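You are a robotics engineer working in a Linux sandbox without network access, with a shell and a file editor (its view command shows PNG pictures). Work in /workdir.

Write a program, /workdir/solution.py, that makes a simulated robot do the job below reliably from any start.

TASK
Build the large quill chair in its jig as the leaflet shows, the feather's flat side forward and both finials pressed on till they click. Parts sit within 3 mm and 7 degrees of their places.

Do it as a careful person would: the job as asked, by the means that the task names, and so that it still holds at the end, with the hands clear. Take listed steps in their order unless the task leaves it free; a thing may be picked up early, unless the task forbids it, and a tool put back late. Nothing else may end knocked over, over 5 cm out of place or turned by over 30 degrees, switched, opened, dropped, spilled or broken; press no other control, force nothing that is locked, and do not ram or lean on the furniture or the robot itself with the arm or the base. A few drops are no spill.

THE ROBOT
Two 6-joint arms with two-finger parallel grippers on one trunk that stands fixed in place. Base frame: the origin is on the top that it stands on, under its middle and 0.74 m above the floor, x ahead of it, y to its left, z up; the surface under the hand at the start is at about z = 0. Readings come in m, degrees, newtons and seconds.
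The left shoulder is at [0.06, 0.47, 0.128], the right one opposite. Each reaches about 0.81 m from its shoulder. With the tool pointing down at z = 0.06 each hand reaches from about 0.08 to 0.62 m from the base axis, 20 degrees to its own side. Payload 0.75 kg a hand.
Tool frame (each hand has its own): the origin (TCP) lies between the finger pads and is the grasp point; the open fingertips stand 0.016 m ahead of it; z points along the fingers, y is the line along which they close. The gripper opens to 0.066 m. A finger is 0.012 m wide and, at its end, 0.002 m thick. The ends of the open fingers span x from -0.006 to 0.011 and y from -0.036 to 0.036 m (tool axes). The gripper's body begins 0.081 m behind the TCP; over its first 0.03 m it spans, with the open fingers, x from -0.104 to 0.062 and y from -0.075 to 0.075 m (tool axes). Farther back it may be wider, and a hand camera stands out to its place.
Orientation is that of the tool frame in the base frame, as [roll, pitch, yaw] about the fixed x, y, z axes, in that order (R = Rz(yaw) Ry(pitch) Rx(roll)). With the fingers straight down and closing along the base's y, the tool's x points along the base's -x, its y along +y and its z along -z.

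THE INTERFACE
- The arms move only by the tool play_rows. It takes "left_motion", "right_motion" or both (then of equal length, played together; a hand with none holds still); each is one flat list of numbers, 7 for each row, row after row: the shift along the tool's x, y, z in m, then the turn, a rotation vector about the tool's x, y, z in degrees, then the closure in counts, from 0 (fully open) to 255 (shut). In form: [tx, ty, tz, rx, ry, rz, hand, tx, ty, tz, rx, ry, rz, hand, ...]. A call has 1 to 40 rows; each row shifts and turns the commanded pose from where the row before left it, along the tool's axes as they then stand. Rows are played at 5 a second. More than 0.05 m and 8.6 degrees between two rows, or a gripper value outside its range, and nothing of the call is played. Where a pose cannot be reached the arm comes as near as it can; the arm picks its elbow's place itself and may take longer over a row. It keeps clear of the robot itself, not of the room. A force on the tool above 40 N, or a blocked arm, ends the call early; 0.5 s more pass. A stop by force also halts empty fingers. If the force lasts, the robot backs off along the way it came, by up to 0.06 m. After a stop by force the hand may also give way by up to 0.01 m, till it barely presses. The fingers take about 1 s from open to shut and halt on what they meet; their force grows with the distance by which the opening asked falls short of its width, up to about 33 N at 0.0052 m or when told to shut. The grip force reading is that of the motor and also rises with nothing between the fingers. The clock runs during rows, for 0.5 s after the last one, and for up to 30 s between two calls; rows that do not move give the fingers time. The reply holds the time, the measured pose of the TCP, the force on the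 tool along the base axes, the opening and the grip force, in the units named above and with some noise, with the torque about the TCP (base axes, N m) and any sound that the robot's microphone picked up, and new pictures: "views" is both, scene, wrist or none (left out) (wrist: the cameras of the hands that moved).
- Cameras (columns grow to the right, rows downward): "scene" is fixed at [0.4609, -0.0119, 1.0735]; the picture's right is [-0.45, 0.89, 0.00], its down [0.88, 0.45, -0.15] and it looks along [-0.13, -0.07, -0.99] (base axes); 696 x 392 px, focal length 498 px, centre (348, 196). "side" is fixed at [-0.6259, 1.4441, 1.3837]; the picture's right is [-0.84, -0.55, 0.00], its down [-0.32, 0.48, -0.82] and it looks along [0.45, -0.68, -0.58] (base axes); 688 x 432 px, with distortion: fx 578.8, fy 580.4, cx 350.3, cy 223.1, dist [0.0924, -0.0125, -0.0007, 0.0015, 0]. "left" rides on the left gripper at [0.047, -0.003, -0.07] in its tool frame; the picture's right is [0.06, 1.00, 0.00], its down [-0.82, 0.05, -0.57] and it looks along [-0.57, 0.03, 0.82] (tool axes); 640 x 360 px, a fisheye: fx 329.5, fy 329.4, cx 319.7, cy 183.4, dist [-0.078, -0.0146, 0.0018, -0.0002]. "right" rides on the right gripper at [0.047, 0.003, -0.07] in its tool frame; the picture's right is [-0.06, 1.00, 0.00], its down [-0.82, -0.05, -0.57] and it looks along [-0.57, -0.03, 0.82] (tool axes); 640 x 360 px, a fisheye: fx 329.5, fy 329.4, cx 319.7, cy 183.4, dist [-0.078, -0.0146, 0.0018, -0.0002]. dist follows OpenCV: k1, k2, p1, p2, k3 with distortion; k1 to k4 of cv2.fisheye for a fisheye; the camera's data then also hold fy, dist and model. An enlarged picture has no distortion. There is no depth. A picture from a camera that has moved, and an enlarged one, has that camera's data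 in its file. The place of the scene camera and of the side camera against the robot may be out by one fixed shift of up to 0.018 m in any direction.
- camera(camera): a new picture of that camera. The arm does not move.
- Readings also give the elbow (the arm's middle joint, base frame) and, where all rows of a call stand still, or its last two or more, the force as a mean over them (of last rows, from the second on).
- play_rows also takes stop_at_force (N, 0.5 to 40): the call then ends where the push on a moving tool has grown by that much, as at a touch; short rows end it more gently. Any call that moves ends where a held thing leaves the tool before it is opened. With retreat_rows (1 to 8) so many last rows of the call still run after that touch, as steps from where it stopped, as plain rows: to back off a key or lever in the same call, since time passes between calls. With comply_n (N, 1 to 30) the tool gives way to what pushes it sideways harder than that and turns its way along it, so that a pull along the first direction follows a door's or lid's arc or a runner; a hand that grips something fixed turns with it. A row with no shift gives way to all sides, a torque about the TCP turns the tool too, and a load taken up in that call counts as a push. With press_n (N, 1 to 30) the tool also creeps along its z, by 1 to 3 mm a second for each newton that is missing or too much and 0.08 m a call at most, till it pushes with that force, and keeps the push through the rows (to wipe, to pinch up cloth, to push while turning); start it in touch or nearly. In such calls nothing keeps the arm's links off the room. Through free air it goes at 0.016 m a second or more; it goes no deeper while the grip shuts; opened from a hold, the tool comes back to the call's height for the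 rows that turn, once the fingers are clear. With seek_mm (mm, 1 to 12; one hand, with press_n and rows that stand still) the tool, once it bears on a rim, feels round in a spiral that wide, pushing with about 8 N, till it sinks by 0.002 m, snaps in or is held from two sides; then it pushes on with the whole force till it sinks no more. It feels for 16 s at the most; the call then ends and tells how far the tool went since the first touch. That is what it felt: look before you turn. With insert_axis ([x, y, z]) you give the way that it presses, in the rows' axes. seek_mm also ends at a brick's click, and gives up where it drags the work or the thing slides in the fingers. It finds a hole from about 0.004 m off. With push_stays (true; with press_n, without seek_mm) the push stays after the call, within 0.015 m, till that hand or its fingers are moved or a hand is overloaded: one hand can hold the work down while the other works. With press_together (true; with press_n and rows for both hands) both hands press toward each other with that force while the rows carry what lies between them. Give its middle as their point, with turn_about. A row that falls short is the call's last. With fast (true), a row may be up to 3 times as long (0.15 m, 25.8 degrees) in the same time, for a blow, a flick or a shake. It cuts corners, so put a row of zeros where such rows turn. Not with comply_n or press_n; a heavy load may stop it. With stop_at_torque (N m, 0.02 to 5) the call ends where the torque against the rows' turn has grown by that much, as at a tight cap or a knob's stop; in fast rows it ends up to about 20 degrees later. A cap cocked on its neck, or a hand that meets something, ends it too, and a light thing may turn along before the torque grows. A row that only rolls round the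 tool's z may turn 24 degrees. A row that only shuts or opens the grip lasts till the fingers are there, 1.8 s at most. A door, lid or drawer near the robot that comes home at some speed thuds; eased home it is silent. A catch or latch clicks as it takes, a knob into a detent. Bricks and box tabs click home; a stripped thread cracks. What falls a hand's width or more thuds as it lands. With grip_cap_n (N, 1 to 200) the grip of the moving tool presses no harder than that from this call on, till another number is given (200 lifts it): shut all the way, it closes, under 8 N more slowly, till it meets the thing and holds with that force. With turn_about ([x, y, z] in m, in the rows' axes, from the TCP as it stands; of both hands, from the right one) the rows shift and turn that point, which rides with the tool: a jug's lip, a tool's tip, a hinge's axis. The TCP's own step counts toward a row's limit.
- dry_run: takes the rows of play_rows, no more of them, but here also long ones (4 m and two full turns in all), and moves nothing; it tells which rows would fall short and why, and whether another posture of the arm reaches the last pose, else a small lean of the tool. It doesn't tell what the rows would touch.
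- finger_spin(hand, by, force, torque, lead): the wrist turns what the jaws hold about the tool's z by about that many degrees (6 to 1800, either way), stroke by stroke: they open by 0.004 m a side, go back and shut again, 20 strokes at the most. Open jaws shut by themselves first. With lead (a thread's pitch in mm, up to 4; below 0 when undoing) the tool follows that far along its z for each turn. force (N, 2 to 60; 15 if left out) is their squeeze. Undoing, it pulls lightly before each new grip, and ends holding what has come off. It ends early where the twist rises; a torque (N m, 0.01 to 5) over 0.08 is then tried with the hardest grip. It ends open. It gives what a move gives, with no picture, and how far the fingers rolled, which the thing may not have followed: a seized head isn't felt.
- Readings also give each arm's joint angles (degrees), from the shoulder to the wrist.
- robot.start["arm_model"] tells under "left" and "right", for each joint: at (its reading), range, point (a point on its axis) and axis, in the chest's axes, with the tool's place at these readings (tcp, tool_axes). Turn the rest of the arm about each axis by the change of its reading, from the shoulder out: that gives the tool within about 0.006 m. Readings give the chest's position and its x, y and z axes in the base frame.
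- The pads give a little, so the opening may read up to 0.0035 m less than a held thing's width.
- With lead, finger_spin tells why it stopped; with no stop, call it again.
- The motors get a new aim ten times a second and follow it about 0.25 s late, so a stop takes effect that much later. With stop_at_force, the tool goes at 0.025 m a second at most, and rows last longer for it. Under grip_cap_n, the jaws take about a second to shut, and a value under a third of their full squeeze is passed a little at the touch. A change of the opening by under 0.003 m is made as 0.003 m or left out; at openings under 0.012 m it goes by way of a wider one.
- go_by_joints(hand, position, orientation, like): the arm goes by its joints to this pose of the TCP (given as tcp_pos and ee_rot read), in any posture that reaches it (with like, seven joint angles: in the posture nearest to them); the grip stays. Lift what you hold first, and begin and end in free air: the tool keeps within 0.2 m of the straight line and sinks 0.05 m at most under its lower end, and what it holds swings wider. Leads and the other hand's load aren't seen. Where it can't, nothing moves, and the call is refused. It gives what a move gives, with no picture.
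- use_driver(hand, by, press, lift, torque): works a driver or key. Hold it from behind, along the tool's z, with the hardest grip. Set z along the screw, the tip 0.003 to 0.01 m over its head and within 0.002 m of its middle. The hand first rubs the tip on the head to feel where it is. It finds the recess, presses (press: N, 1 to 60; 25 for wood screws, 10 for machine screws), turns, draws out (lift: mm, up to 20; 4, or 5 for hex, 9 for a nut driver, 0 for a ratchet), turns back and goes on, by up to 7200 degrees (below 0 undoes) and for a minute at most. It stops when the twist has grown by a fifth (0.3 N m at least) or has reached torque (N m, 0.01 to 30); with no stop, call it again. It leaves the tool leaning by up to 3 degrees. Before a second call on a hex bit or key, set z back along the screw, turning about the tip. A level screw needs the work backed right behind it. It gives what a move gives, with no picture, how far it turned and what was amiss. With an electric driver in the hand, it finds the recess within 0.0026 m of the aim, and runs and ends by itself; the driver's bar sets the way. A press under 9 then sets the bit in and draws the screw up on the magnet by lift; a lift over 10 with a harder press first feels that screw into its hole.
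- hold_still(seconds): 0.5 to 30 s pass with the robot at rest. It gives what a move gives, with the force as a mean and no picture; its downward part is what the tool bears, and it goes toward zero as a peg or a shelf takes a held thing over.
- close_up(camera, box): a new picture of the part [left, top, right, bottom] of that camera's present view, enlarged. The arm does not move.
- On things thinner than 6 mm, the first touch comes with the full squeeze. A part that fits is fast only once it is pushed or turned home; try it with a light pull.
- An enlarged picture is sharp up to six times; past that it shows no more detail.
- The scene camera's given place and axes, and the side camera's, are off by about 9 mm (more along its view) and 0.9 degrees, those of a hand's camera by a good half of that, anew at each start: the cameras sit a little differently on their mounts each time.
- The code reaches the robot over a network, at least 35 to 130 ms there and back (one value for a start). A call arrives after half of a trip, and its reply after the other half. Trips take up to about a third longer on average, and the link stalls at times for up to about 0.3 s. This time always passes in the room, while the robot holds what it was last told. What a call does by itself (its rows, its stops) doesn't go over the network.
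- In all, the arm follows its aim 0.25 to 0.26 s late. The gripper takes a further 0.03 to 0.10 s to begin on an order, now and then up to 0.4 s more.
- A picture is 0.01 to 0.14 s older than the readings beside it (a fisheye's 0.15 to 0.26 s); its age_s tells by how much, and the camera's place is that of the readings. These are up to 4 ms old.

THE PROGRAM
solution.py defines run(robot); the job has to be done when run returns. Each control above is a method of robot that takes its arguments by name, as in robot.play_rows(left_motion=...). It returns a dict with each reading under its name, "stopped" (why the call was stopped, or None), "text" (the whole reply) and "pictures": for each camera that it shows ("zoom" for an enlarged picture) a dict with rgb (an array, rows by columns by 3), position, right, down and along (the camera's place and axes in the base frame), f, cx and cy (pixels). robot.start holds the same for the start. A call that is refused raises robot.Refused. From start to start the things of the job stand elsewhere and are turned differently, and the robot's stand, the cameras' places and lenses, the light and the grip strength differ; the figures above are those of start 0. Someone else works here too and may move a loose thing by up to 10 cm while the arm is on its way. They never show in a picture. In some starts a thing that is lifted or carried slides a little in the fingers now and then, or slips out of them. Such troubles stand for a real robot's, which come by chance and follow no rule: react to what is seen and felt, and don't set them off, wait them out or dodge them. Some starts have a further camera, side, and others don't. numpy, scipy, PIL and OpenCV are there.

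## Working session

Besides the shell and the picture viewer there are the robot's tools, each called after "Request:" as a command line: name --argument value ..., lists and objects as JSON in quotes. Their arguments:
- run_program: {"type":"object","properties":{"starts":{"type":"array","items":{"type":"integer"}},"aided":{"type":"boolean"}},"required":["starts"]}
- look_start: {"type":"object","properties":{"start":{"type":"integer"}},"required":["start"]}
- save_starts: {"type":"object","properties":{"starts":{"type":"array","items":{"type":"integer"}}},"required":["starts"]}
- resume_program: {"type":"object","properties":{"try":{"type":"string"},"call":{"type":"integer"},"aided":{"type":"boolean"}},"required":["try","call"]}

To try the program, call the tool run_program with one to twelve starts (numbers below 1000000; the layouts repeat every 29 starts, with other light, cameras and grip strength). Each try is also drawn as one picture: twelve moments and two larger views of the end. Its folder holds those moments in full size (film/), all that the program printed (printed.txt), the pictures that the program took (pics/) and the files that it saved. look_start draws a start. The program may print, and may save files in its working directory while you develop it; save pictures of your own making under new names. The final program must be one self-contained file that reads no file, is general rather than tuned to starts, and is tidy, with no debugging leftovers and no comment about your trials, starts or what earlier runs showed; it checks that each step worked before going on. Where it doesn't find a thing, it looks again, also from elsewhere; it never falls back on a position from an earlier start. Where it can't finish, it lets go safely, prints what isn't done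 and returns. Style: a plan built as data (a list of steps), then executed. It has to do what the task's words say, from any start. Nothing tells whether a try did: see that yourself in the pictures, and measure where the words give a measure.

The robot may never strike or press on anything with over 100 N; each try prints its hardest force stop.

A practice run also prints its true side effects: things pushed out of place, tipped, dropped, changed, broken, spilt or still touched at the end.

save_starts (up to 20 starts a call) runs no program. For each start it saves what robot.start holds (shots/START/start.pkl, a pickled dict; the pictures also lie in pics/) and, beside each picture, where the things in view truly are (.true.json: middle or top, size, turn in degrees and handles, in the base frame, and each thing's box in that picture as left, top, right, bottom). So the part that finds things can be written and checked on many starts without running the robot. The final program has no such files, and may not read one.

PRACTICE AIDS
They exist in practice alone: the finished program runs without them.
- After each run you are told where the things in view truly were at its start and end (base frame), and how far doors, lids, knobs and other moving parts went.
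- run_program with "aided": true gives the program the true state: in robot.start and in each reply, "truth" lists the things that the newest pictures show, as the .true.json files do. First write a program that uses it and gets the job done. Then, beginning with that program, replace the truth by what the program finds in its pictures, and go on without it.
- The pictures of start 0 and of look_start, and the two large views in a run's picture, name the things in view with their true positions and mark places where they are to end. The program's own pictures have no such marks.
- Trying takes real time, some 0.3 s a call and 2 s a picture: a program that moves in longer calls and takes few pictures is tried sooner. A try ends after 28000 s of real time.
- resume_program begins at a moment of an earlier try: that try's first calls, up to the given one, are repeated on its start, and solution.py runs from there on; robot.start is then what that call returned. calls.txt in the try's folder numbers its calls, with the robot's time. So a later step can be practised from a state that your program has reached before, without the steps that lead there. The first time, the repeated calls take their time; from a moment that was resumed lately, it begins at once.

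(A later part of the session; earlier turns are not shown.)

Request:
run_program --starts '[652017,664025,676043,712043]'

```text
start 652017: the program ran to its end; ended at 1233 s after 584 calls; force stops 0; side effects: none; picture: runs/059_start652017/film.png
truly, at the start (base frame, m): swan quill leg middle [0.455, 0.32, 0.054], turned -90.0 degrees; swan quill leg middle [0.455, 0.272, 0.054], turned -90.0 degrees; swan quill leg middle [0.455, 0.224, 0.054], turned -90.0 degrees; swan quill leg middle [0.455, 0.176, 0.054], turned -90.0 degrees; quill stretcher frame middle [0.35, 0.185, 0.023], turned -90.0 degrees; maple seat frame middle [0.332, 0.336, 0.023], turned -34.0 degrees; long quill post middle [0.465, -0.136, 0.08], turned -90.0 degrees; long quill post middle [0.465, -0.248, 0.08], turned -90.0 degrees; maple back rail middle [0.38, -0.15, 0.023], turned -90.0 degrees; feather splat middle [0.465, -0.189, 0.055], turned -90.0 degrees; arched crest rail middle [0.33, -0.15, 0.028], turned -90.0 degrees; drop-in seat pad middle [0.493, -0.346, 0.019], turned -93.0 degrees; brass finial middle [0.348, -0.322, 0.017], turned 131.0 degrees; brass finial middle [0.51, -0.209, 0.017], turned -120.0 degrees; weighted chair jig middle [0.325, 0.02, 0.023], turned -90.0 degrees; chair job board middle [0.36, 0.02, 0.014], turned -90.0 degrees
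truly, at the end (base frame, m): swan quill leg middle [0.351, -0.011, 0.061], turned -134.0 degrees; swan quill leg middle [0.297, -0.011, 0.061], turned -117.0 degrees; swan quill leg middle [0.351, 0.053, 0.061], turned -115.0 degrees; swan quill leg middle [0.297, 0.053, 0.061], turned -111.0 degrees; quill stretcher frame middle [0.324, 0.021, 0.057], turned -90.0 degrees; maple seat frame middle [0.329, 0.021, 0.101], turned -90.0 degrees; long quill post middle [0.366, 0.057, 0.163], turned -31.0 degrees; long quill post middle [0.367, -0.015, 0.163], turned -59.0 degrees; maple back rail middle [0.367, 0.021, 0.129], turned -90.0 degrees; feather splat middle [0.367, 0.024, 0.166], turned -93.0 degrees; arched crest rail middle [0.366, 0.021, 0.22], turned -90.0 degrees; drop-in seat pad middle [0.324, 0.021, 0.109], turned 0.0 degrees; brass finial middle [0.366, 0.057, 0.232], turned -116.0 degrees; brass finial middle [0.367, -0.015, 0.232], turned -134.0 degrees; teal t-shirt middle [0.303, 0.545, 0.034], its own corners (two of the hem, then the upper outer ends) [[0.372, 0.545, 0.002], [0.316, 0.545, 0.001], [0.275, 0.639, 0.001], [0.362, 0.463, 0.005]], the middle of its top edge [0.212, 0.55, 0.002], 21% lying open; yellow duster middle [0.384, -0.495, 0.016], its own corners [[0.398, -0.522, 0.001], [0.309, -0.489, 0.001], [0.392, -0.546, 0.021], [0.52, -0.53, 0.001]], 28% lying open
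The chair is built.

start 664025: the program ran to its end; ended at 1241 s after 598 calls; force stops 0; side effects: none; picture: runs/059_start664025/film.png
truly, at the start (base frame, m): swan quill leg middle [0.455, 0.32, 0.054], turned -90.0 degrees; swan quill leg middle [0.455, 0.272, 0.054], turned -90.0 degrees; swan quill leg middle [0.455, 0.224, 0.054], turned -90.0 degrees; swan quill leg middle [0.455, 0.176, 0.054], turned -90.0 degrees; quill stretcher frame middle [0.35, 0.185, 0.023], turned -90.0 degrees; maple seat frame middle [0.278, 0.3, 0.02], turned -18.0 degrees; long quill post middle [0.465, -0.136, 0.08], turned -90.0 degrees; long quill post middle [0.465, -0.248, 0.08], turned -90.0 degrees; maple back rail middle [0.38, -0.15, 0.023], turned -90.0 degrees; feather splat middle [0.465, -0.189, 0.055], turned -90.0 degrees; arched crest rail middle [0.422, -0.146, 0.02], turned 84.0 degrees; drop-in seat pad middle [0.469, -0.336, 0.019], turned -74.0 degrees; brass finial middle [0.271, -0.367, 0.017], turned -166.0 degrees; brass finial middle [0.427, -0.274, 0.017], turned -113.0 degrees; weighted chair jig middle [0.325, 0.02, 0.023], turned -90.0 degrees; chair job board middle [0.36, 0.02, 0.014], turned -90.0 degrees
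truly, at the end (base frame, m): swan quill leg middle [0.352, -0.011, 0.061], turned -139.0 degrees; swan quill leg middle [0.298, -0.011, 0.061], turned -118.0 degrees; swan quill leg middle [0.352, 0.053, 0.061], turned -120.0 degrees; swan quill leg middle [0.298, 0.053, 0.061], turned -117.0 degrees; quill stretcher frame middle [0.325, 0.021, 0.057], turned -90.0 degrees; maple seat frame middle [0.33, 0.021, 0.101], turned -90.0 degrees; long quill post middle [0.366, 0.058, 0.163], turned -8.0 degrees; long quill post middle [0.367, -0.014, 0.163], turned -55.0 degrees; maple back rail middle [0.367, 0.022, 0.129], turned -90.0 degrees; feather splat middle [0.367, 0.025, 0.166], turned -93.0 degrees; arched crest rail middle [0.366, 0.022, 0.22], turned 91.0 degrees; drop-in seat pad middle [0.324, 0.022, 0.109], turned 0.0 degrees; brass finial middle [0.367, -0.014, 0.232], turned -129.0 degrees; brass finial middle [0.366, 0.058, 0.232], turned -114.0 degrees; teal t-shirt middle [0.304, 0.545, 0.034], its own corners (two of the hem, then the upper outer ends) [[0.373, 0.545, 0.002], [0.316, 0.545, 0.001], [0.275, 0.639, 0.001], [0.363, 0.463, 0.005]], the middle of its top edge [0.213, 0.55, 0.002], 21% lying open; yellow duster middle [0.384, -0.495, 0.016], its own corners [[0.398, -0.523, 0.001], [0.309, -0.489, 0.001], [0.391, -0.546, 0.021], [0.52, -0.53, 0.001]], 28% lying open
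The chair is built.

start 676043: the program ran to its end; ended at 1551 s after 717 calls; force stops 0; side effects: none; picture: runs/059_start676043/film.png
truly, at the start (base frame, m): swan quill leg middle [0.455, 0.32, 0.054], turned -90.0 degrees; swan quill leg middle [0.455, 0.272, 0.054], turned -90.0 degrees; swan quill leg middle [0.455, 0.224, 0.054], turned -90.0 degrees; swan quill leg middle [0.455, 0.176, 0.054], turned -90.0 degrees; quill stretcher frame middle [0.35, 0.185, 0.023], turned -90.0 degrees; maple seat frame middle [0.268, 0.337, 0.02], turned 141.0 degrees; long quill post middle [0.465, -0.136, 0.08], turned -90.0 degrees; long quill post middle [0.465, -0.248, 0.08], turned -90.0 degrees; maple back rail middle [0.38, -0.15, 0.023], turned -90.0 degrees; feather splat middle [0.465, -0.189, 0.055], turned -90.0 degrees; arched crest rail middle [0.442, -0.059, 0.02], turned -68.0 degrees; drop-in seat pad middle [0.444, -0.37, 0.019], turned -27.0 degrees; brass finial middle [0.351, -0.235, 0.017], turned 143.0 degrees; brass finial middle [0.567, -0.224, 0.007], turned -4.0 degrees; weighted chair jig middle [0.325, 0.02, 0.023], turned -90.0 degrees; chair job board middle [0.36, 0.02, 0.014], turned -90.0 degrees
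truly, at the end (base frame, m): swan quill leg middle [0.352, -0.011, 0.061], turned -146.0 degrees; swan quill leg middle [0.298, -0.011, 0.061], turned -125.0 degrees; swan quill leg middle [0.352, 0.053, 0.061], turned -126.0 degrees; swan quill leg middle [0.298, 0.053, 0.061], turned -125.0 degrees; quill stretcher frame middle [0.325, 0.021, 0.057], turned -90.0 degrees; maple seat frame middle [0.33, 0.022, 0.101], turned -90.0 degrees; long quill post middle [0.357, 0.058, 0.164], turned -36.0 degrees; long quill post middle [0.357, -0.015, 0.164], turned -56.0 degrees; maple back rail middle [0.362, 0.021, 0.13], turned -90.0 degrees; feather splat middle [0.356, 0.025, 0.167], turned -90.0 degrees; arched crest rail middle [0.347, 0.021, 0.22], turned -90.0 degrees; drop-in seat pad middle [0.324, 0.022, 0.109], turned 90.0 degrees; brass finial middle [0.346, 0.058, 0.232], turned -118.0 degrees; brass finial middle [0.345, -0.015, 0.233], turned -61.0 degrees; teal t-shirt middle [0.303, 0.545, 0.034], its own corners (two of the hem, then the upper outer ends) [[0.372, 0.545, 0.002], [0.316, 0.545, 0.001], [0.275, 0.639, 0.001], [0.362, 0.463, 0.005]], the middle of its top edge [0.212, 0.55, 0.002], 21% lying open; yellow duster middle [0.384, -0.495, 0.016], its own corners [[0.398, -0.522, 0.001], [0.309, -0.489, 0.001], [0.392, -0.546, 0.021], [0.52, -0.53, 0.001]], 28% lying open
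second finial: the finial is not seen in its place
Stopped: the chair has come apart.
Not done: back rail, feather, crest, first finial, second finial.

start 712043: the program ran to its end; ended at 1137 s after 539 calls; force stops 0; side effects: none; picture: runs/059_start712043/film.png
truly, at the start (base frame, m): swan quill leg middle [0.455, 0.32, 0.054], turned -90.0 degrees; swan quill leg middle [0.455, 0.272, 0.054], turned -90.0 degrees; swan quill leg middle [0.455, 0.224, 0.054], turned -90.0 degrees; swan quill leg middle [0.455, 0.176, 0.054], turned -90.0 degrees; quill stretcher frame middle [0.35, 0.185, 0.023], turned -90.0 degrees; maple seat frame middle [0.331, 0.306, 0.023], turned -112.0 degrees; long quill post middle [0.465, -0.136, 0.08], turned -90.0 degrees; long quill post middle [0.465, -0.248, 0.08], turned -90.0 degrees; maple back rail middle [0.38, -0.15, 0.023], turned -90.0 degrees; feather splat middle [0.465, -0.189, 0.055], turned -90.0 degrees; arched crest rail middle [0.33, -0.15, 0.028], turned -90.0 degrees; drop-in seat pad middle [0.317, -0.278, 0.019], turned -18.0 degrees; brass finial middle [0.415, -0.304, 0.017], turned -148.0 degrees; brass finial middle [0.385, -0.293, 0.017], turned 3.0 degrees; weighted chair jig middle [0.325, 0.02, 0.023], turned -90.0 degrees; chair job board middle [0.36, 0.02, 0.014], turned -90.0 degrees
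truly, at the end (base frame, m): swan quill leg middle [0.352, -0.011, 0.061], turned -119.0 degrees; swan quill leg middle [0.298, -0.011, 0.061], turned -119.0 degrees; swan quill leg middle [0.351, 0.053, 0.061], turned -116.0 degrees; swan quill leg middle [0.297, 0.053, 0.061], turned -102.0 degrees; quill stretcher frame middle [0.324, 0.021, 0.057], turned -90.0 degrees; maple seat frame middle [0.329, 0.021, 0.101], turned -90.0 degrees; long quill post middle [0.366, 0.057, 0.163], turned -3.0 degrees; long quill post middle [0.367, -0.015, 0.163], turned -92.0 degrees; maple back rail middle [0.366, 0.021, 0.129], turned -89.0 degrees; feather splat middle [0.367, 0.024, 0.166], turned -91.0 degrees; arched crest rail middle [0.366, 0.021, 0.22], turned -89.0 degrees; drop-in seat pad middle [0.324, 0.021, 0.109], turned 0.0 degrees; brass finial middle [0.367, -0.015, 0.232], turned -130.0 degrees; brass finial middle [0.366, 0.057, 0.232], turned -114.0 degrees; teal t-shirt middle [0.303, 0.545, 0.034], its own corners (two of the hem, then the upper outer ends) [[0.372, 0.545, 0.002], [0.316, 0.545, 0.001], [0.275, 0.639, 0.001], [0.362, 0.463, 0.005]], the middle of its top edge [0.212, 0.55, 0.002], 21% lying open; yellow duster middle [0.384, -0.495, 0.016], its own corners [[0.398, -0.522, 0.001], [0.309, -0.489, 0.001], [0.392, -0.546, 0.021], [0.52, -0.53, 0.001]], 28% lying open
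The chair is built.
```

View /workdir/runs/059_start676043/film.png

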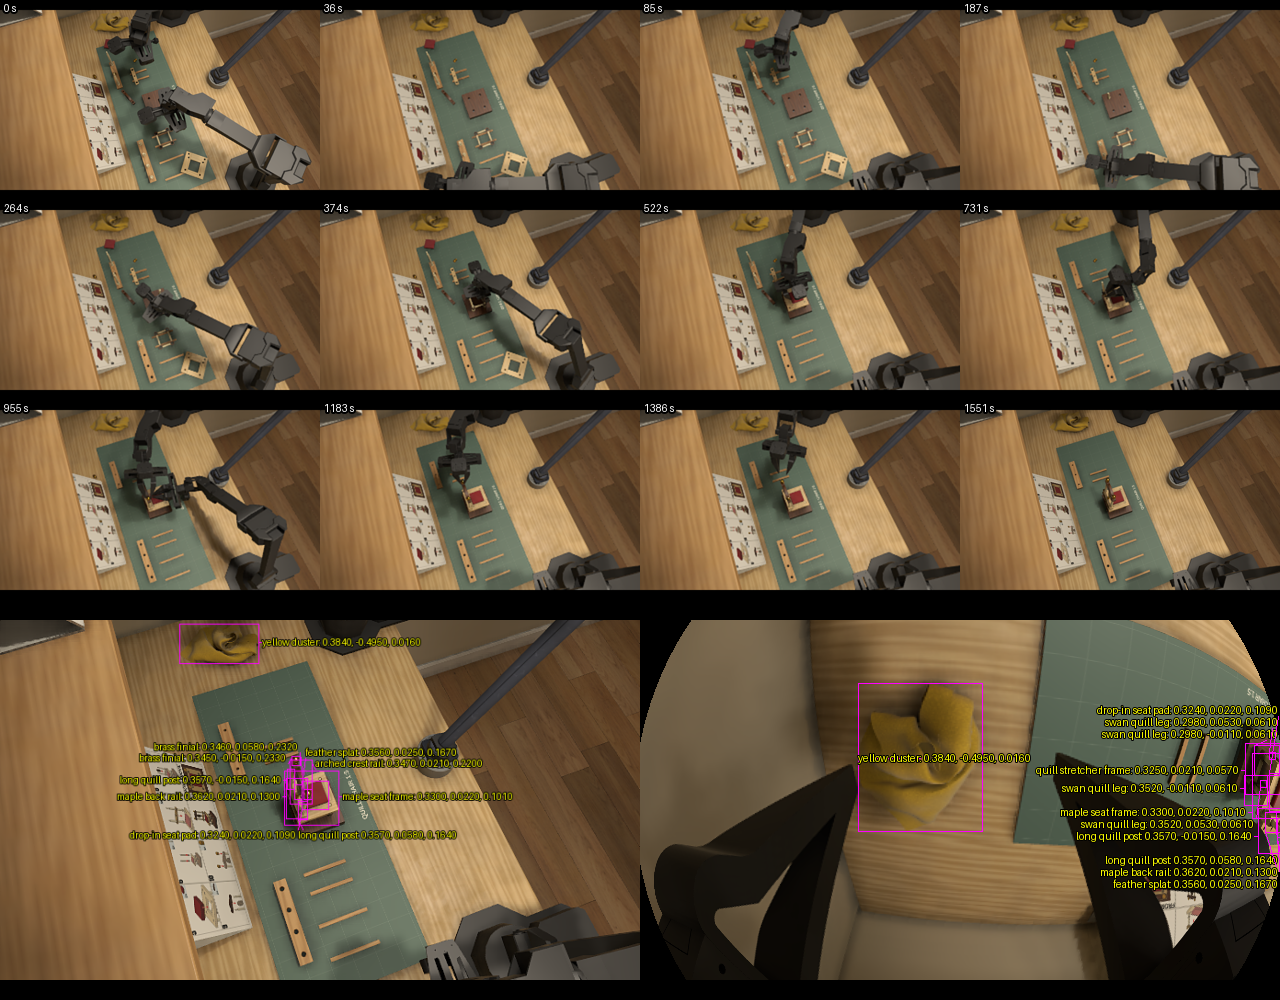

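```bash
cd /workdir/runs/059_start676043; ls; ls pics | wc -l; cat printed.txt | tail; grep -n -i "snap\|click\|thud" calls.txt | cut -c1-250; sed -n 1,5p calls.txt | cut -c1-300; tail -160 calls.txt | cut -c1-160
```

```text
calls.txt
film
film.png
pics
printed.txt
solution.py
592
second finial: the finial is not seen in its place
Stopped: the chair has come apart.
Not done: back rail, feather, crest, first finial, second finial.
1 1.9 s go_by_joints
2 3.7 s go_by_joints
3 3.8 s camera
4 6.8 s play_rows
5 6.9 s close_up
558 1215.5 s close_up
559 1215.7 s close_up
560 1218.2 s play_rows
561 1219.0 s play_rows
562 1222.0 s play_rows
563 1226.0 s play_rows
564 1229.7 s play_rows
565 1229.8 s close_up
566 1229.9 s close_up
567 1237.9 s play_rows
568 1240.2 s play_rows
569 1241.8 s play_rows
570 1241.9 s close_up
571 1242.0 s close_up
572 1246.6 s play_rows
573 1248.0 s play_rows
574 1248.1 s close_up
575 1248.2 s close_up
576 1251.7 s play_rows
577 1254.7 s play_rows
578 1256.4 s play_rows
579 1257.4 s play_rows
580 1257.5 s close_up
581 1257.6 s close_up
582 1260.4 s play_rows
583 1268.3 s play_rows
584 1268.4 s close_up
585 1271.5 s play_rows
586 1276.6 s play_rows
587 1282.4 s play_rows
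588 1282.5 s close_up
589 1282.6 s close_up
590 1285.5 s play_rows
591 1286.3 s play_rows
592 1289.3 s play_rows
593 1293.6 s play_rows
594 1297.2 s play_rows
595 1297.3 s close_up
596 1297.4 s close_up
597 1305.5 s play_rows
598 1307.1 s play_rows
599 1308.7 s play_rows
600 1308.8 s close_up
601 1308.9 s close_up
602 1313.9 s play_rows
603 1315.3 s play_rows
604 1315.4 s close_up
605 1315.6 s close_up
606 1319.4 s play_rows
607 1322.4 s play_rows
608 1325.2 s play_rows
609 1328.0 s play_rows
610 1329.7 s play_rows
611 1330.7 s play_rows
612 1330.8 s close_up
613 1330.9 s close_up
614 1333.6 s play_rows
615 1341.5 s play_rows
616 1341.6 s close_up
617 1344.7 s play_rows
618 1349.7 s play_rows
619 1355.7 s play_rows
620 1355.8 s close_up
621 1356.0 s close_up
622 1358.6 s play_rows
623 1359.4 s play_rows
624 1362.4 s play_rows
625 1366.5 s play_rows
626 1370.1 s play_rows
627 1370.2 s close_up
628 1370.3 s close_up
629 1378.1 s play_rows
630 1379.5 s play_rows
631 1381.1 s play_rows
632 1381.2 s close_up
633 1381.3 s close_up
634 1386.0 s play_rows
635 1387.4 s play_rows
636 1387.5 s close_up
637 1387.6 s close_up
638 1391.0 s play_rows
639 1394.1 s play_rows
640 1397.0 s play_rows
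641 1398.4 s play_rows
642 1399.4 s play_rows
643 1399.5 s close_up
644 1399.6 s close_up
645 1402.2 s play_rows
646 1410.1 s play_rows
647 1410.2 s close_up
648 1413.4 s play_rows
649 1418.7 s play_rows
650 1424.5 s play_rows
651 1424.6 s close_up
652 1424.7 s close_up
653 1431.8 s play_rows
654 1431.9 s close_up
655 1432.0 s close_up
656 1439.3 s play_rows
657 1439.5 s close_up
658 1439.6 s close_up
659 1447.1 s play_rows
660 1447.2 s close_up
661 1447.3 s close_up
662 1450.0 s play_rows
663 1450.8 s play_rows
664 1453.8 s play_rows
665 1457.8 s play_rows
666 1461.4 s play_rows
667 1461.5 s close_up
668 1461.6 s close_up
669 1469.6 s play_rows
670 1472.6 s play_rows
671 1474.2 s play_rows
672 1474.3 s close_up
673 1474.4 s close_up
674 1478.5 s play_rows
675 1478.6 s close_up
676 1478.7 s close_up
677 1484.5 s play_rows
678 1488.4 s play_rows
679 1490.4 s play_rows
680 1490.5 s close_up
681 1490.7 s close_up
682 1490.8 s close_up
683 1496.1 s play_rows
684 1500.2 s play_rows
685 1500.3 s close_up
686 1500.4 s close_up
687 1500.5 s close_up
688 1506.0 s play_rows
689 1510.4 s play_rows
690 1510.5 s close_up
691 1510.6 s close_up
692 1514.5 s play_rows
693 1514.5 s close_up
694 1514.7 s close_up
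695 1519.3 s play_rows
696 1519.4 s close_up
697 1519.5 s close_up
698 1523.3 s play_rows
699 1523.5 s close_up
700 1523.6 s close_up
701 1527.5 s play_rows
702 1527.6 s close_up
703 1527.7 s close_up
704 1531.8 s play_rows
705 1531.9 s close_up
706 1532.0 s close_up
707 1535.5 s play_rows
708 1535.6 s close_up
709 1535.7 s close_up
710 1539.8 s play_rows
711 1539.9 s close_up
712 1540.0 s close_up
713 1543.5 s play_rows
714 1543.6 s close_up
715 1543.7 s close_up
716 1549.3 s play_rows
717 1550.8 s play_rows
```

```bash
cd /workdir/runs/059_start676043; ls pics | grep png | sed -n '175,300p' | tr '\n' ' '; echo; cat pics/$(ls pics | grep json | sed -n 200p) | head -c 900; echo; sed -n 395,560p calls.txt | awk '{printf "%s:%s:%s  ", $1,$2,substr($4,1,1)}'
```

```text
462_zoom.png 463_zoom.png 464_zoom.png 467_zoom.png 468_zoom.png 471_zoom.png 472_zoom.png 475_zoom.png 476_zoom.png 484_zoom.png 485_zoom.png 489_zoom.png 495_zoom.png 496_zoom.png 501_zoom.png 502_zoom.png 509_zoom.png 510_zoom.png 514_zoom.png 515_zoom.png 519_zoom.png 520_zoom.png 526_zoom.png 527_zoom.png 530_zoom.png 538_zoom.png 539_zoom.png 543_zoom.png 544_zoom.png 551_zoom.png 552_zoom.png 556_zoom.png 561_zoom.png 562_zoom.png 565_zoom.png 566_zoom.png 569_zoom.png 570_zoom.png 572_zoom.png 573_zoom.png 579_zoom.png 580_zoom.png 584_zoom.png 585_zoom.png 588_zoom.png 589_zoom.png 597_zoom.png 598_zoom.png 602_zoom.png 607_zoom.png 608_zoom.png 610_zoom.png 611_zoom.png 617_zoom.png 618_zoom.png 622_zoom.png 623_zoom.png 627_zoom.png 628_zoom.png 633_zoom.png 634_zoom.png 637_zoom.png 641_zoom.png 642_zoom.png 648_zoom.png 649_zoom.png 653_zoom.png 654_zoom.png 658_zoom.png 659_zoom.png 666_zoom.png 667_zoom.png 670_zoom.png 674_zoom.png 675_zoom.png 681_zoom.png 682_zoom.png 686_zoom.png 687_zoom.png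 691_zoom.png 692_zoom.png 698_zoom.png 699_zoom.png 702_zoom.png 706_zoom.png 707_zoom.png 709_zoom.png 710_zoom.png 712_zoom.png 713_zoom.png 715_zoom.png 716_zoom.png 723_zoom.png 724_zoom.png 728_zoom.png 729_zoom.png 731_zoom.png 732_zoom.png 736_zoom.png 737_zoom.png 738_zoom.png 741_zoom.png 742_zoom.png 743_zoom.png 746_zoom.png 747_zoom.png 749_zoom.png 750_zoom.png 752_zoom.png 753_zoom.png 755_zoom.png 756_zoom.png 758_zoom.png 759_zoom.png 761_zoom.png 762_zoom.png 764_zoom.png 765_zoom.png 768_zoom.png 769_zoom.png 771_zoom.png 772_zoom.png 
{"position": [0.2368, -0.2016, 0.1424], "right": [-0.8081, 0.5862, 0.0587], "down": [0.5119, 0.6493, 0.5625], "along": [0.2917, 0.4845, -0.8247], "f": 418.0, "cx": 319.0, "cy": 328.6, "age_s": 0.199}
395:825.4:p  396:828.2:p  397:832.8:p  398:832.9:c  399:833.0:c  400:840.0:p  401:840.0:c  402:840.1:c  403:843.1:p  404:844.0:p  405:847.2:p  406:847.5:c  407:847.6:c  408:853.9:p  409:857.8:p  410:857.9:c  411:858.0:c  412:858.0:c  413:863.3:p  414:867.6:p  415:869.2:p  416:869.3:c  417:869.4:c  418:869.5:c  419:875.0:p  420:879.5:p  421:879.6:c  422:879.8:c  423:885.5:p  424:889.4:p  425:889.5:c  426:889.6:c  427:893.8:p  428:896.5:p  429:896.6:c  430:896.7:c  431:899.7:p  432:902.5:p  433:905.3:p  434:908.1:p  435:909.6:p  436:910.6:p  437:910.7:c  438:910.9:c  439:913.6:p  440:916.3:p  441:924.2:p  442:924.4:c  443:927.5:p  444:930.4:p  445:935.2:p  446:941.6:p  447:944.4:p  448:944.5:c  449:944.6:c  450:948.0:p  451:950.8:p  452:955.2:p  453:955.3:c  454:955.4:c  455:961.8:p  456:963.4:p  457:964.2:p  458:967.3:p  459:971.3:p  460:974.9:p  461:975.0:c  462:975.1:c  463:982.6:p  464:988.3:p  465:989.9:p  466:990.0:c  467:990.1:c  468:1006.7:p  469:1013.1:p  470:1013.2:c  471:1013.4:c  472:1016.3:p  473:1019.3:p  474:1022.1:p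  475:1023.7:p  476:1024.7:p  477:1024.8:c  478:1025.0:c  479:1027.7:p  480:1036.7:p  481:1036.8:c  482:1040.2:p  483:1043.0:p  484:1044.5:p  485:1045.3:p  486:1048.3:p  487:1051.4:p  488:1053.0:p  489:1053.1:c  490:1053.2:c  491:1057.9:p  492:1061.6:p  493:1061.7:c  494:1061.9:c  495:1064.8:p  496:1067.7:p  497:1070.5:p  498:1073.3:p  499:1074.9:p  500:1076.0:p  501:1076.1:c  502:1076.2:c  503:1078.9:p  504:1081.1:p  505:1089.3:p  506:1089.4:c  507:1092.6:p  508:1097.8:p  509:1103.9:p  510:1106.7:p  511:1106.9:c  512:1107.0:c  513:1110.6:p  514:1115.2:p  515:1115.3:c  516:1115.4:c  517:1122.0:p  518:1122.1:c  519:1122.2:c  520:1129.0:p  521:1129.1:c  522:1129.2:c  523:1131.5:p  524:1132.3:p  525:1135.3:p  526:1139.3:p  527:1143.0:p  528:1143.1:c  529:1143.3:c  530:1151.0:p  531:1153.3:p  532:1154.9:p  533:1155.0:c  534:1155.1:c  535:1160.2:p  536:1162.5:p  537:1162.6:c  538:1162.7:c  539:1166.3:p  540:1169.3:p  541:1172.2:p  542:1175.0:p  543:1177.8:p  544:1179.4:p  545:1180.5:p  546:1180.5:c  547:1180.6:c  548:1183.5:p  549:1191.4:p  550:1191.5:c  551:1194.7:p  552:1197.5:p  553:1202.3:p  554:1208.1:p  555:1208.2:c  556:1208.3:c  557:1215.5:p  558:1215.5:c  559:1215.7:c  560:1218.2:p  
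```

```bash
cd /workdir/dev; cat > sheet.py <<'E'
import sys,glob,cv2,numpy as np,json
run=sys.argv[1]; lo,hi=int(sys.argv[2]),int(sys.argv[3]); size=int(sys.argv[4]) if len(sys.argv)>4 else 320; cols=1600//size
calls=[l.split() for l in open(f'../runs/{run}/calls.txt')]
cu=[(int(c[0]),c[1]) for c in calls if c[3]=='close_up']
pics=sorted(glob.glob(f'../runs/{run}/pics/*_zoom.png'))
assert len(cu)==len(pics),(len(cu),len(pics))
ims=[]
for (n,t),p in zip(cu,pics):
    if lo<=n<=hi:
        im=cv2.resize(cv2.imread(p),(size,size),interpolation=cv2.INTER_AREA); cv2.putText(im,f'{n} t{t}',(3,15),0,.5,(0,255,255),1); ims.append(im)
while len(ims)%cols: ims.append(np.zeros_like(ims[0]))
cv2.imwrite('../pics/m.png',np.vstack([np.hstack(ims[i:i+cols]) for i in range(0,len(ims),cols)]))
E
python sheet.py 059_start676043 420 525 266
```

```text
(no output)
```

View /workdir/pics/m.png

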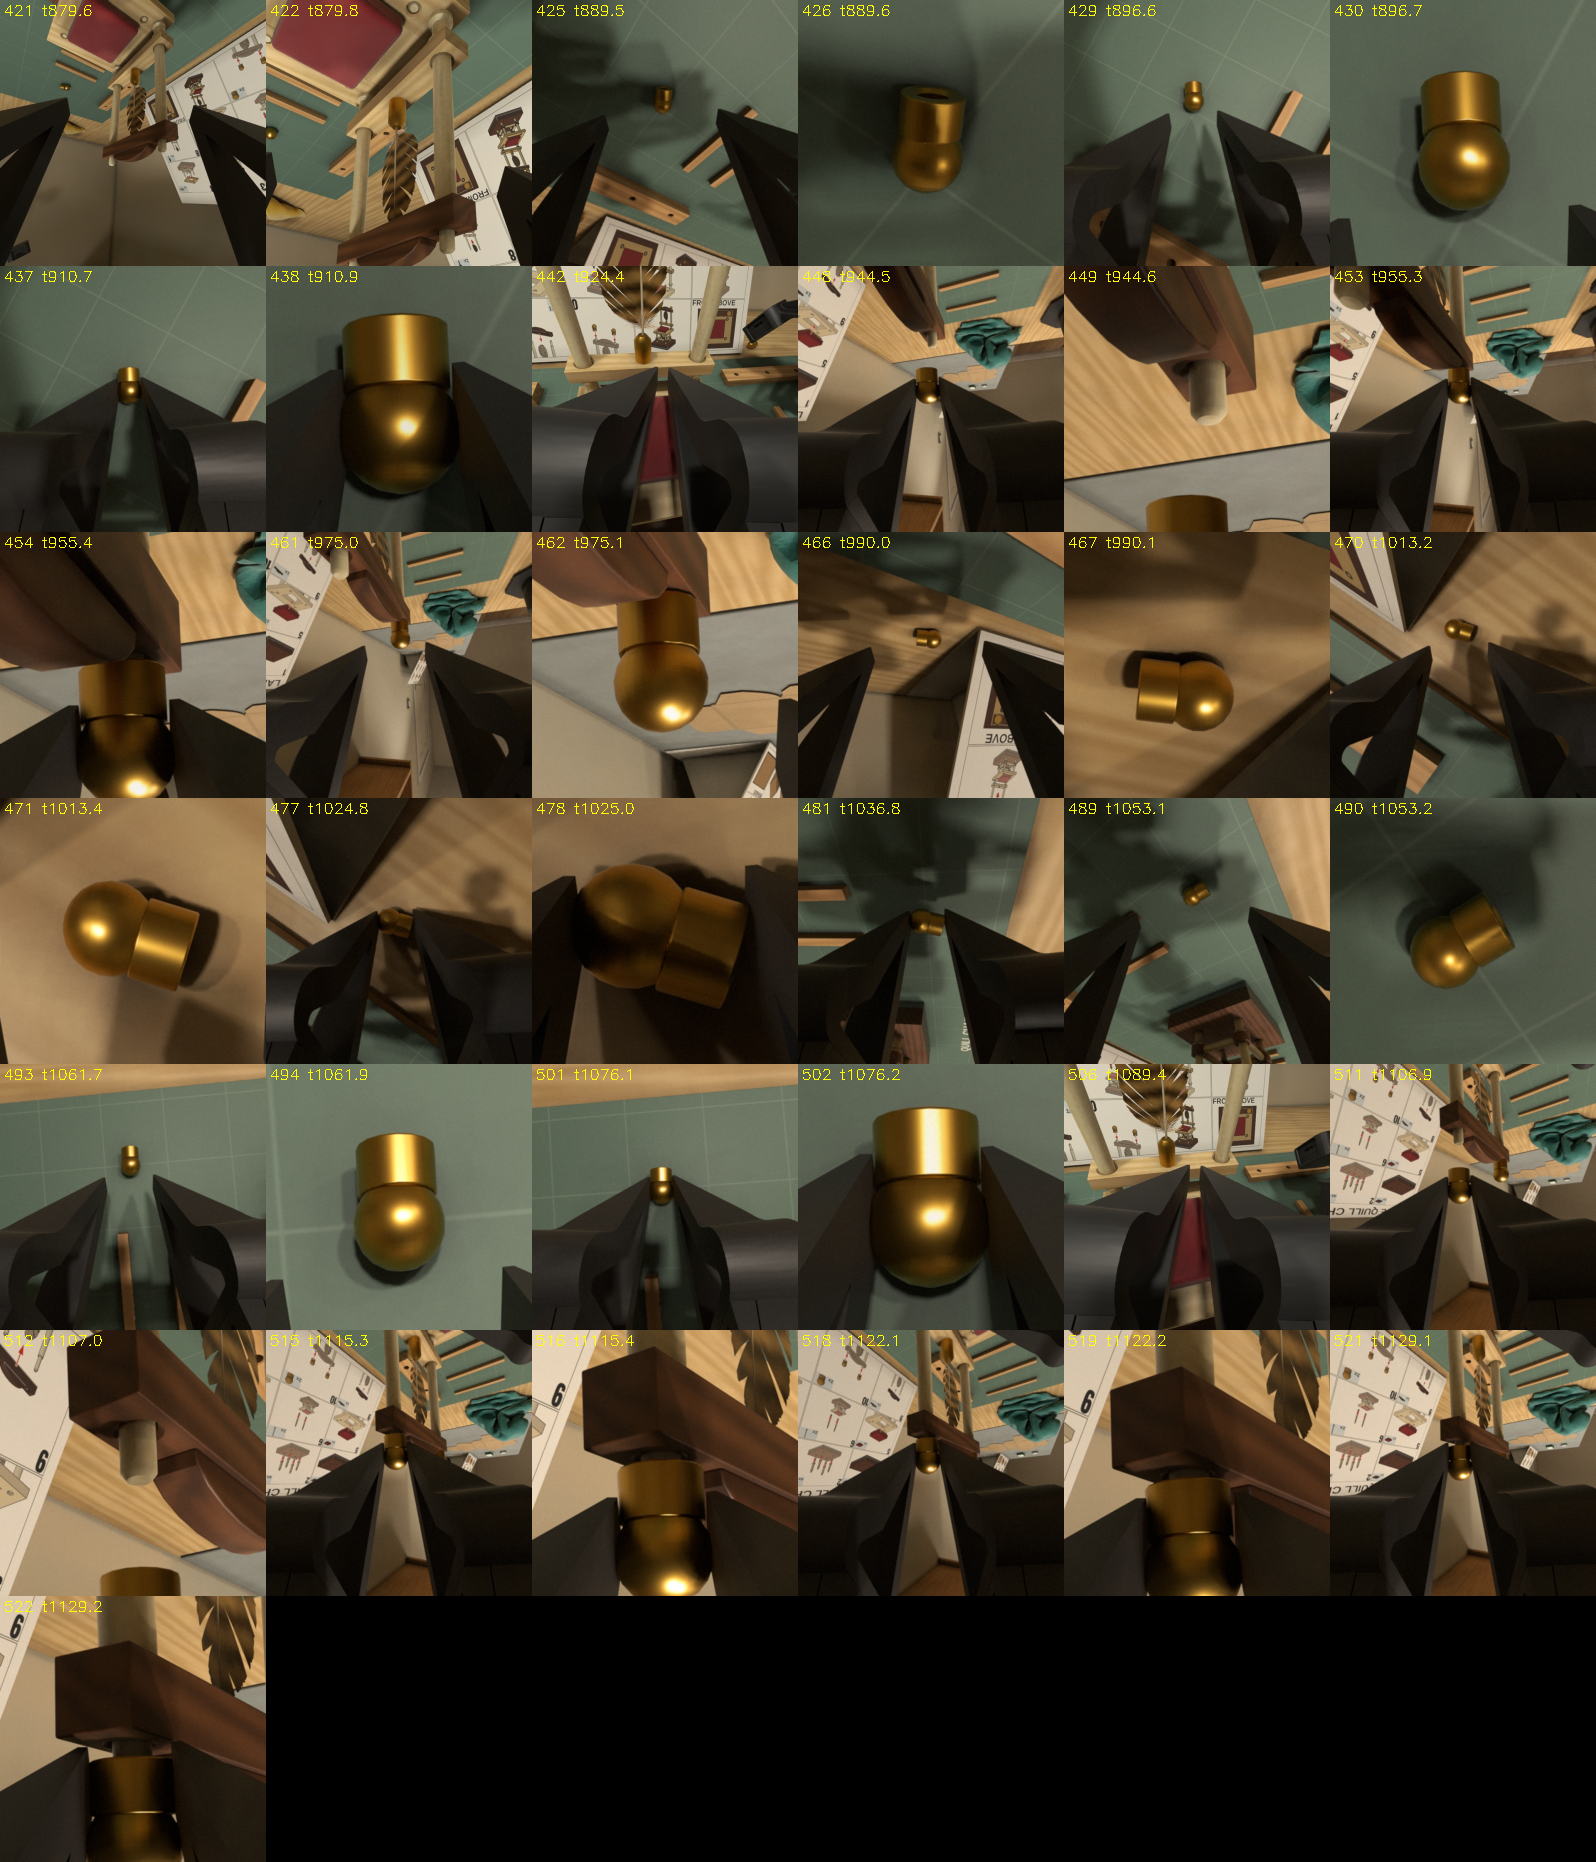

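```bash
cd /workdir/dev; python sheet.py 059_start676043 526 640 228
```

```text
(no output)
```

View /workdir/pics/m.png

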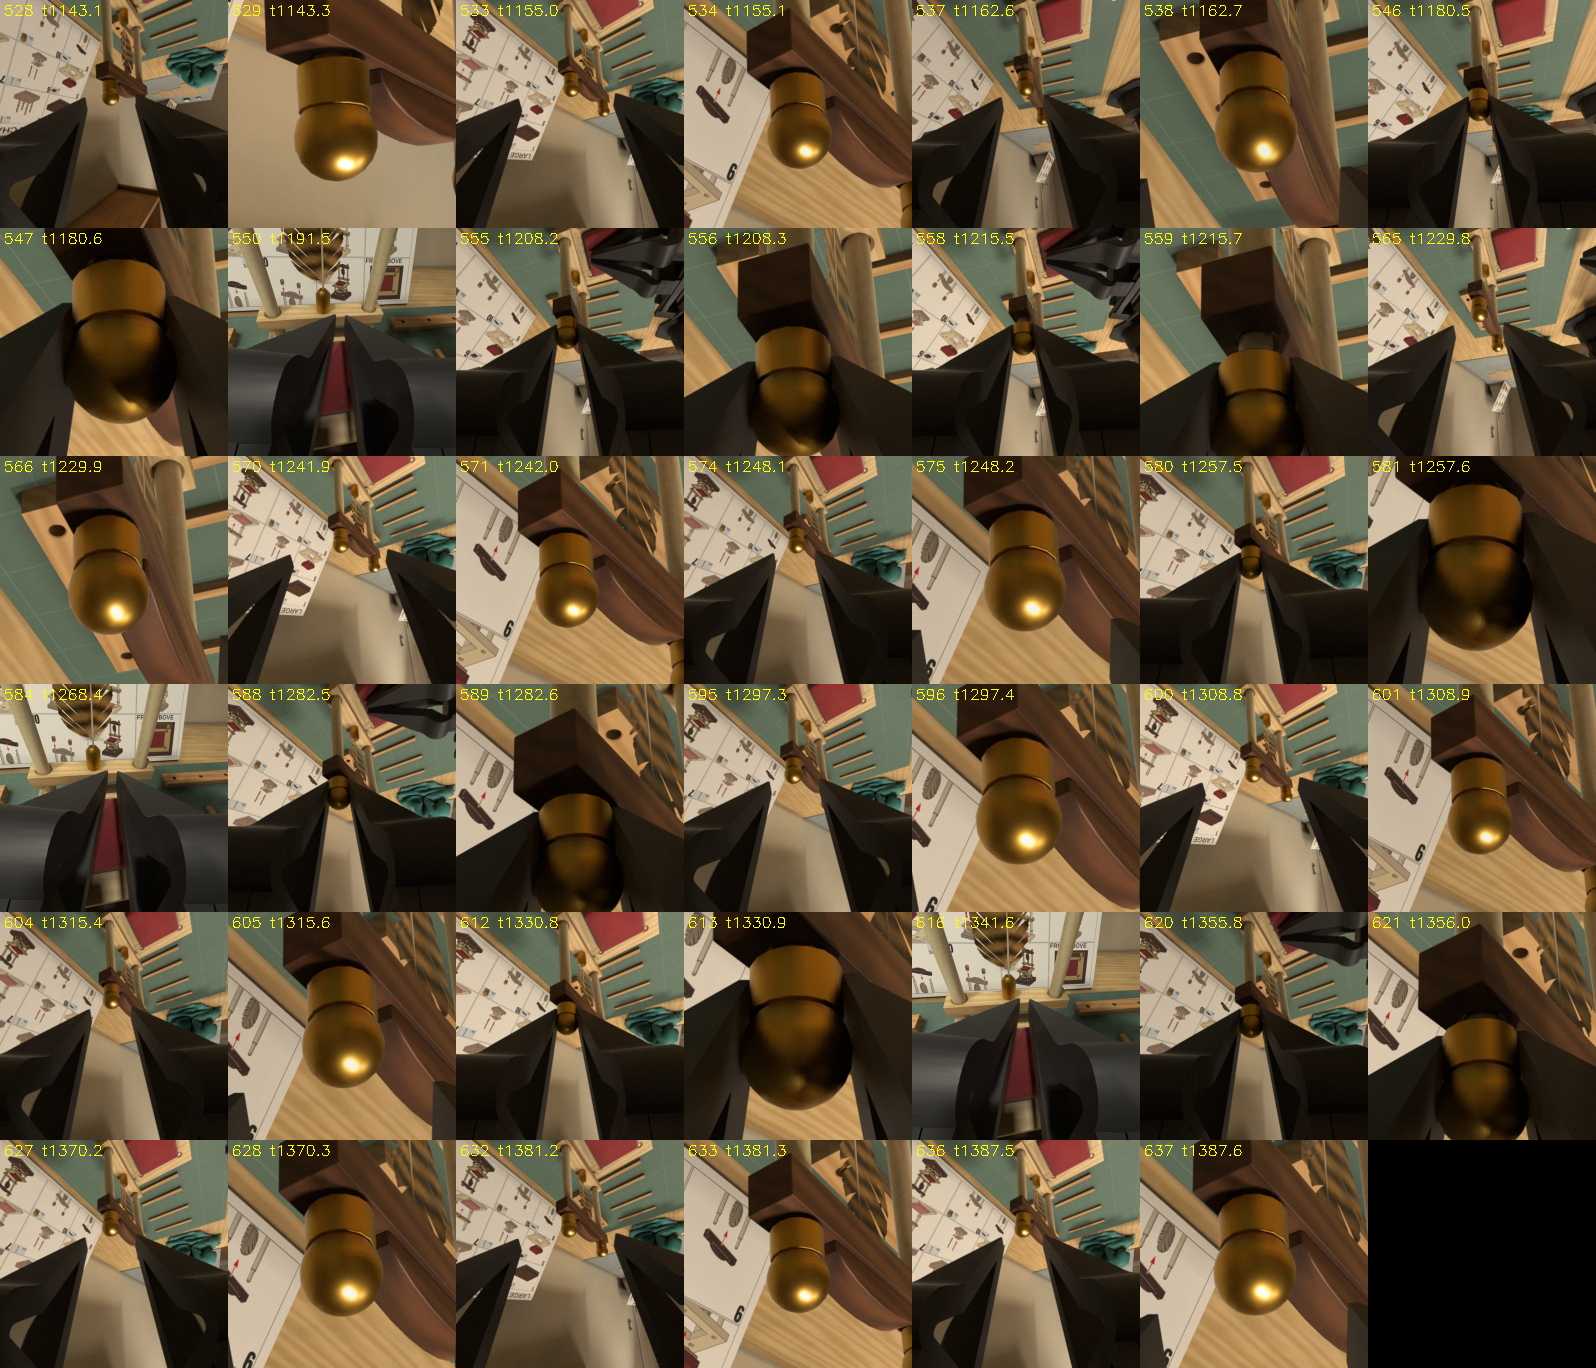

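```bash
cd /workdir/dev; python sheet.py 059_start676043 641 692 266; grep -n "def .*push\|def .*nudge\|def .*straight" ../dev_bak*/p6_job.py old/* | head; cd ../runs; for d in 04[3-9]_* 05[0-8]_*; do [ -f $d/log.txt ] && echo $d $(awk '/^== 12 /{a++} /^== 13 /{b++} /^== 1[23] /{f=1} f&&/press \((11|13|15|18|21),/{split($2,x,/[(,]/); printf "%s ", x[2]} f&&/snap/{printf "SNAP "} END{printf " tries %d %d", a,b}' $d/log.txt); done
```

```text
043_start1022 SNAP 11 SNAP 11 tries 1 1
044_start116026 SNAP 11 tries 1 1
044_start29009 11 SNAP 13 11 SNAP 13 tries 1 2
044_start58013 SNAP 11 tries 1 1
044_start87015 SNAP 11 11 SNAP 13 tries 1 1
045_start116026 tries 0 0
046_start116026 SNAP 11 11 SNAP 13 tries 2 1
047_start118953 SNAP 11 11 tries 1 1
047_start150865 11 SNAP 13 tries 1 8
047_start182797 11 SNAP 13 tries 1 2
047_start214728 11 SNAP 13 tries 1 8
048_start150865 SNAP 11 11 SNAP 13 tries 1 1
049_start246650 SNAP 11 SNAP 11 tries 1 1
049_start278580 11 SNAP 13 11 SNAP 13 tries 1 1
049_start310514 11 SNAP 13 11 SNAP 13 tries 1 1
049_start342446 11 SNAP 13 11 SNAP 13 tries 1 1
050_start374377 11 13 15 18 21 SNAP 11 11 11 13 15 18 21 11 SNAP 13 tries 2 4
050_start406307 tries 8 0
050_start438238 SNAP 11 11 13 SNAP 15 tries 1 1
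050_start470168 11 SNAP 13 11 SNAP 13 tries 1 1
051_start406307 tries 1 0
052_start406307 tries 1 0
053_start406307 tries 0 0
054_start406307 SNAP 11 SNAP 11 tries 1 1
055_start502099 11 SNAP 13 SNAP 11 tries 1 1
055_start534029 SNAP 11 SNAP 11 tries 1 1
055_start565960 SNAP 11 SNAP 11 tries 1 1
055_start597891 11 SNAP 13 SNAP 11 tries 1 1
056_start7 tries 0 0
057_start629821 SNAP 11 11 SNAP 13 tries 1 1
057_start640008 tries 0 0
057_start688041 11 SNAP 13 11 SNAP 13 tries 1 1
057_start700048 SNAP 11 SNAP 11 tries 1 1
058_start640037 11 SNAP 13 SNAP 11 tries 1 1
058_start724051 SNAP 11 SNAP 11 tries 1 1
058_start868155 SNAP 11 SNAP 11 tries 1 1
058_start880163 11 SNAP 13 11 SNAP 13 tries 1 1
```

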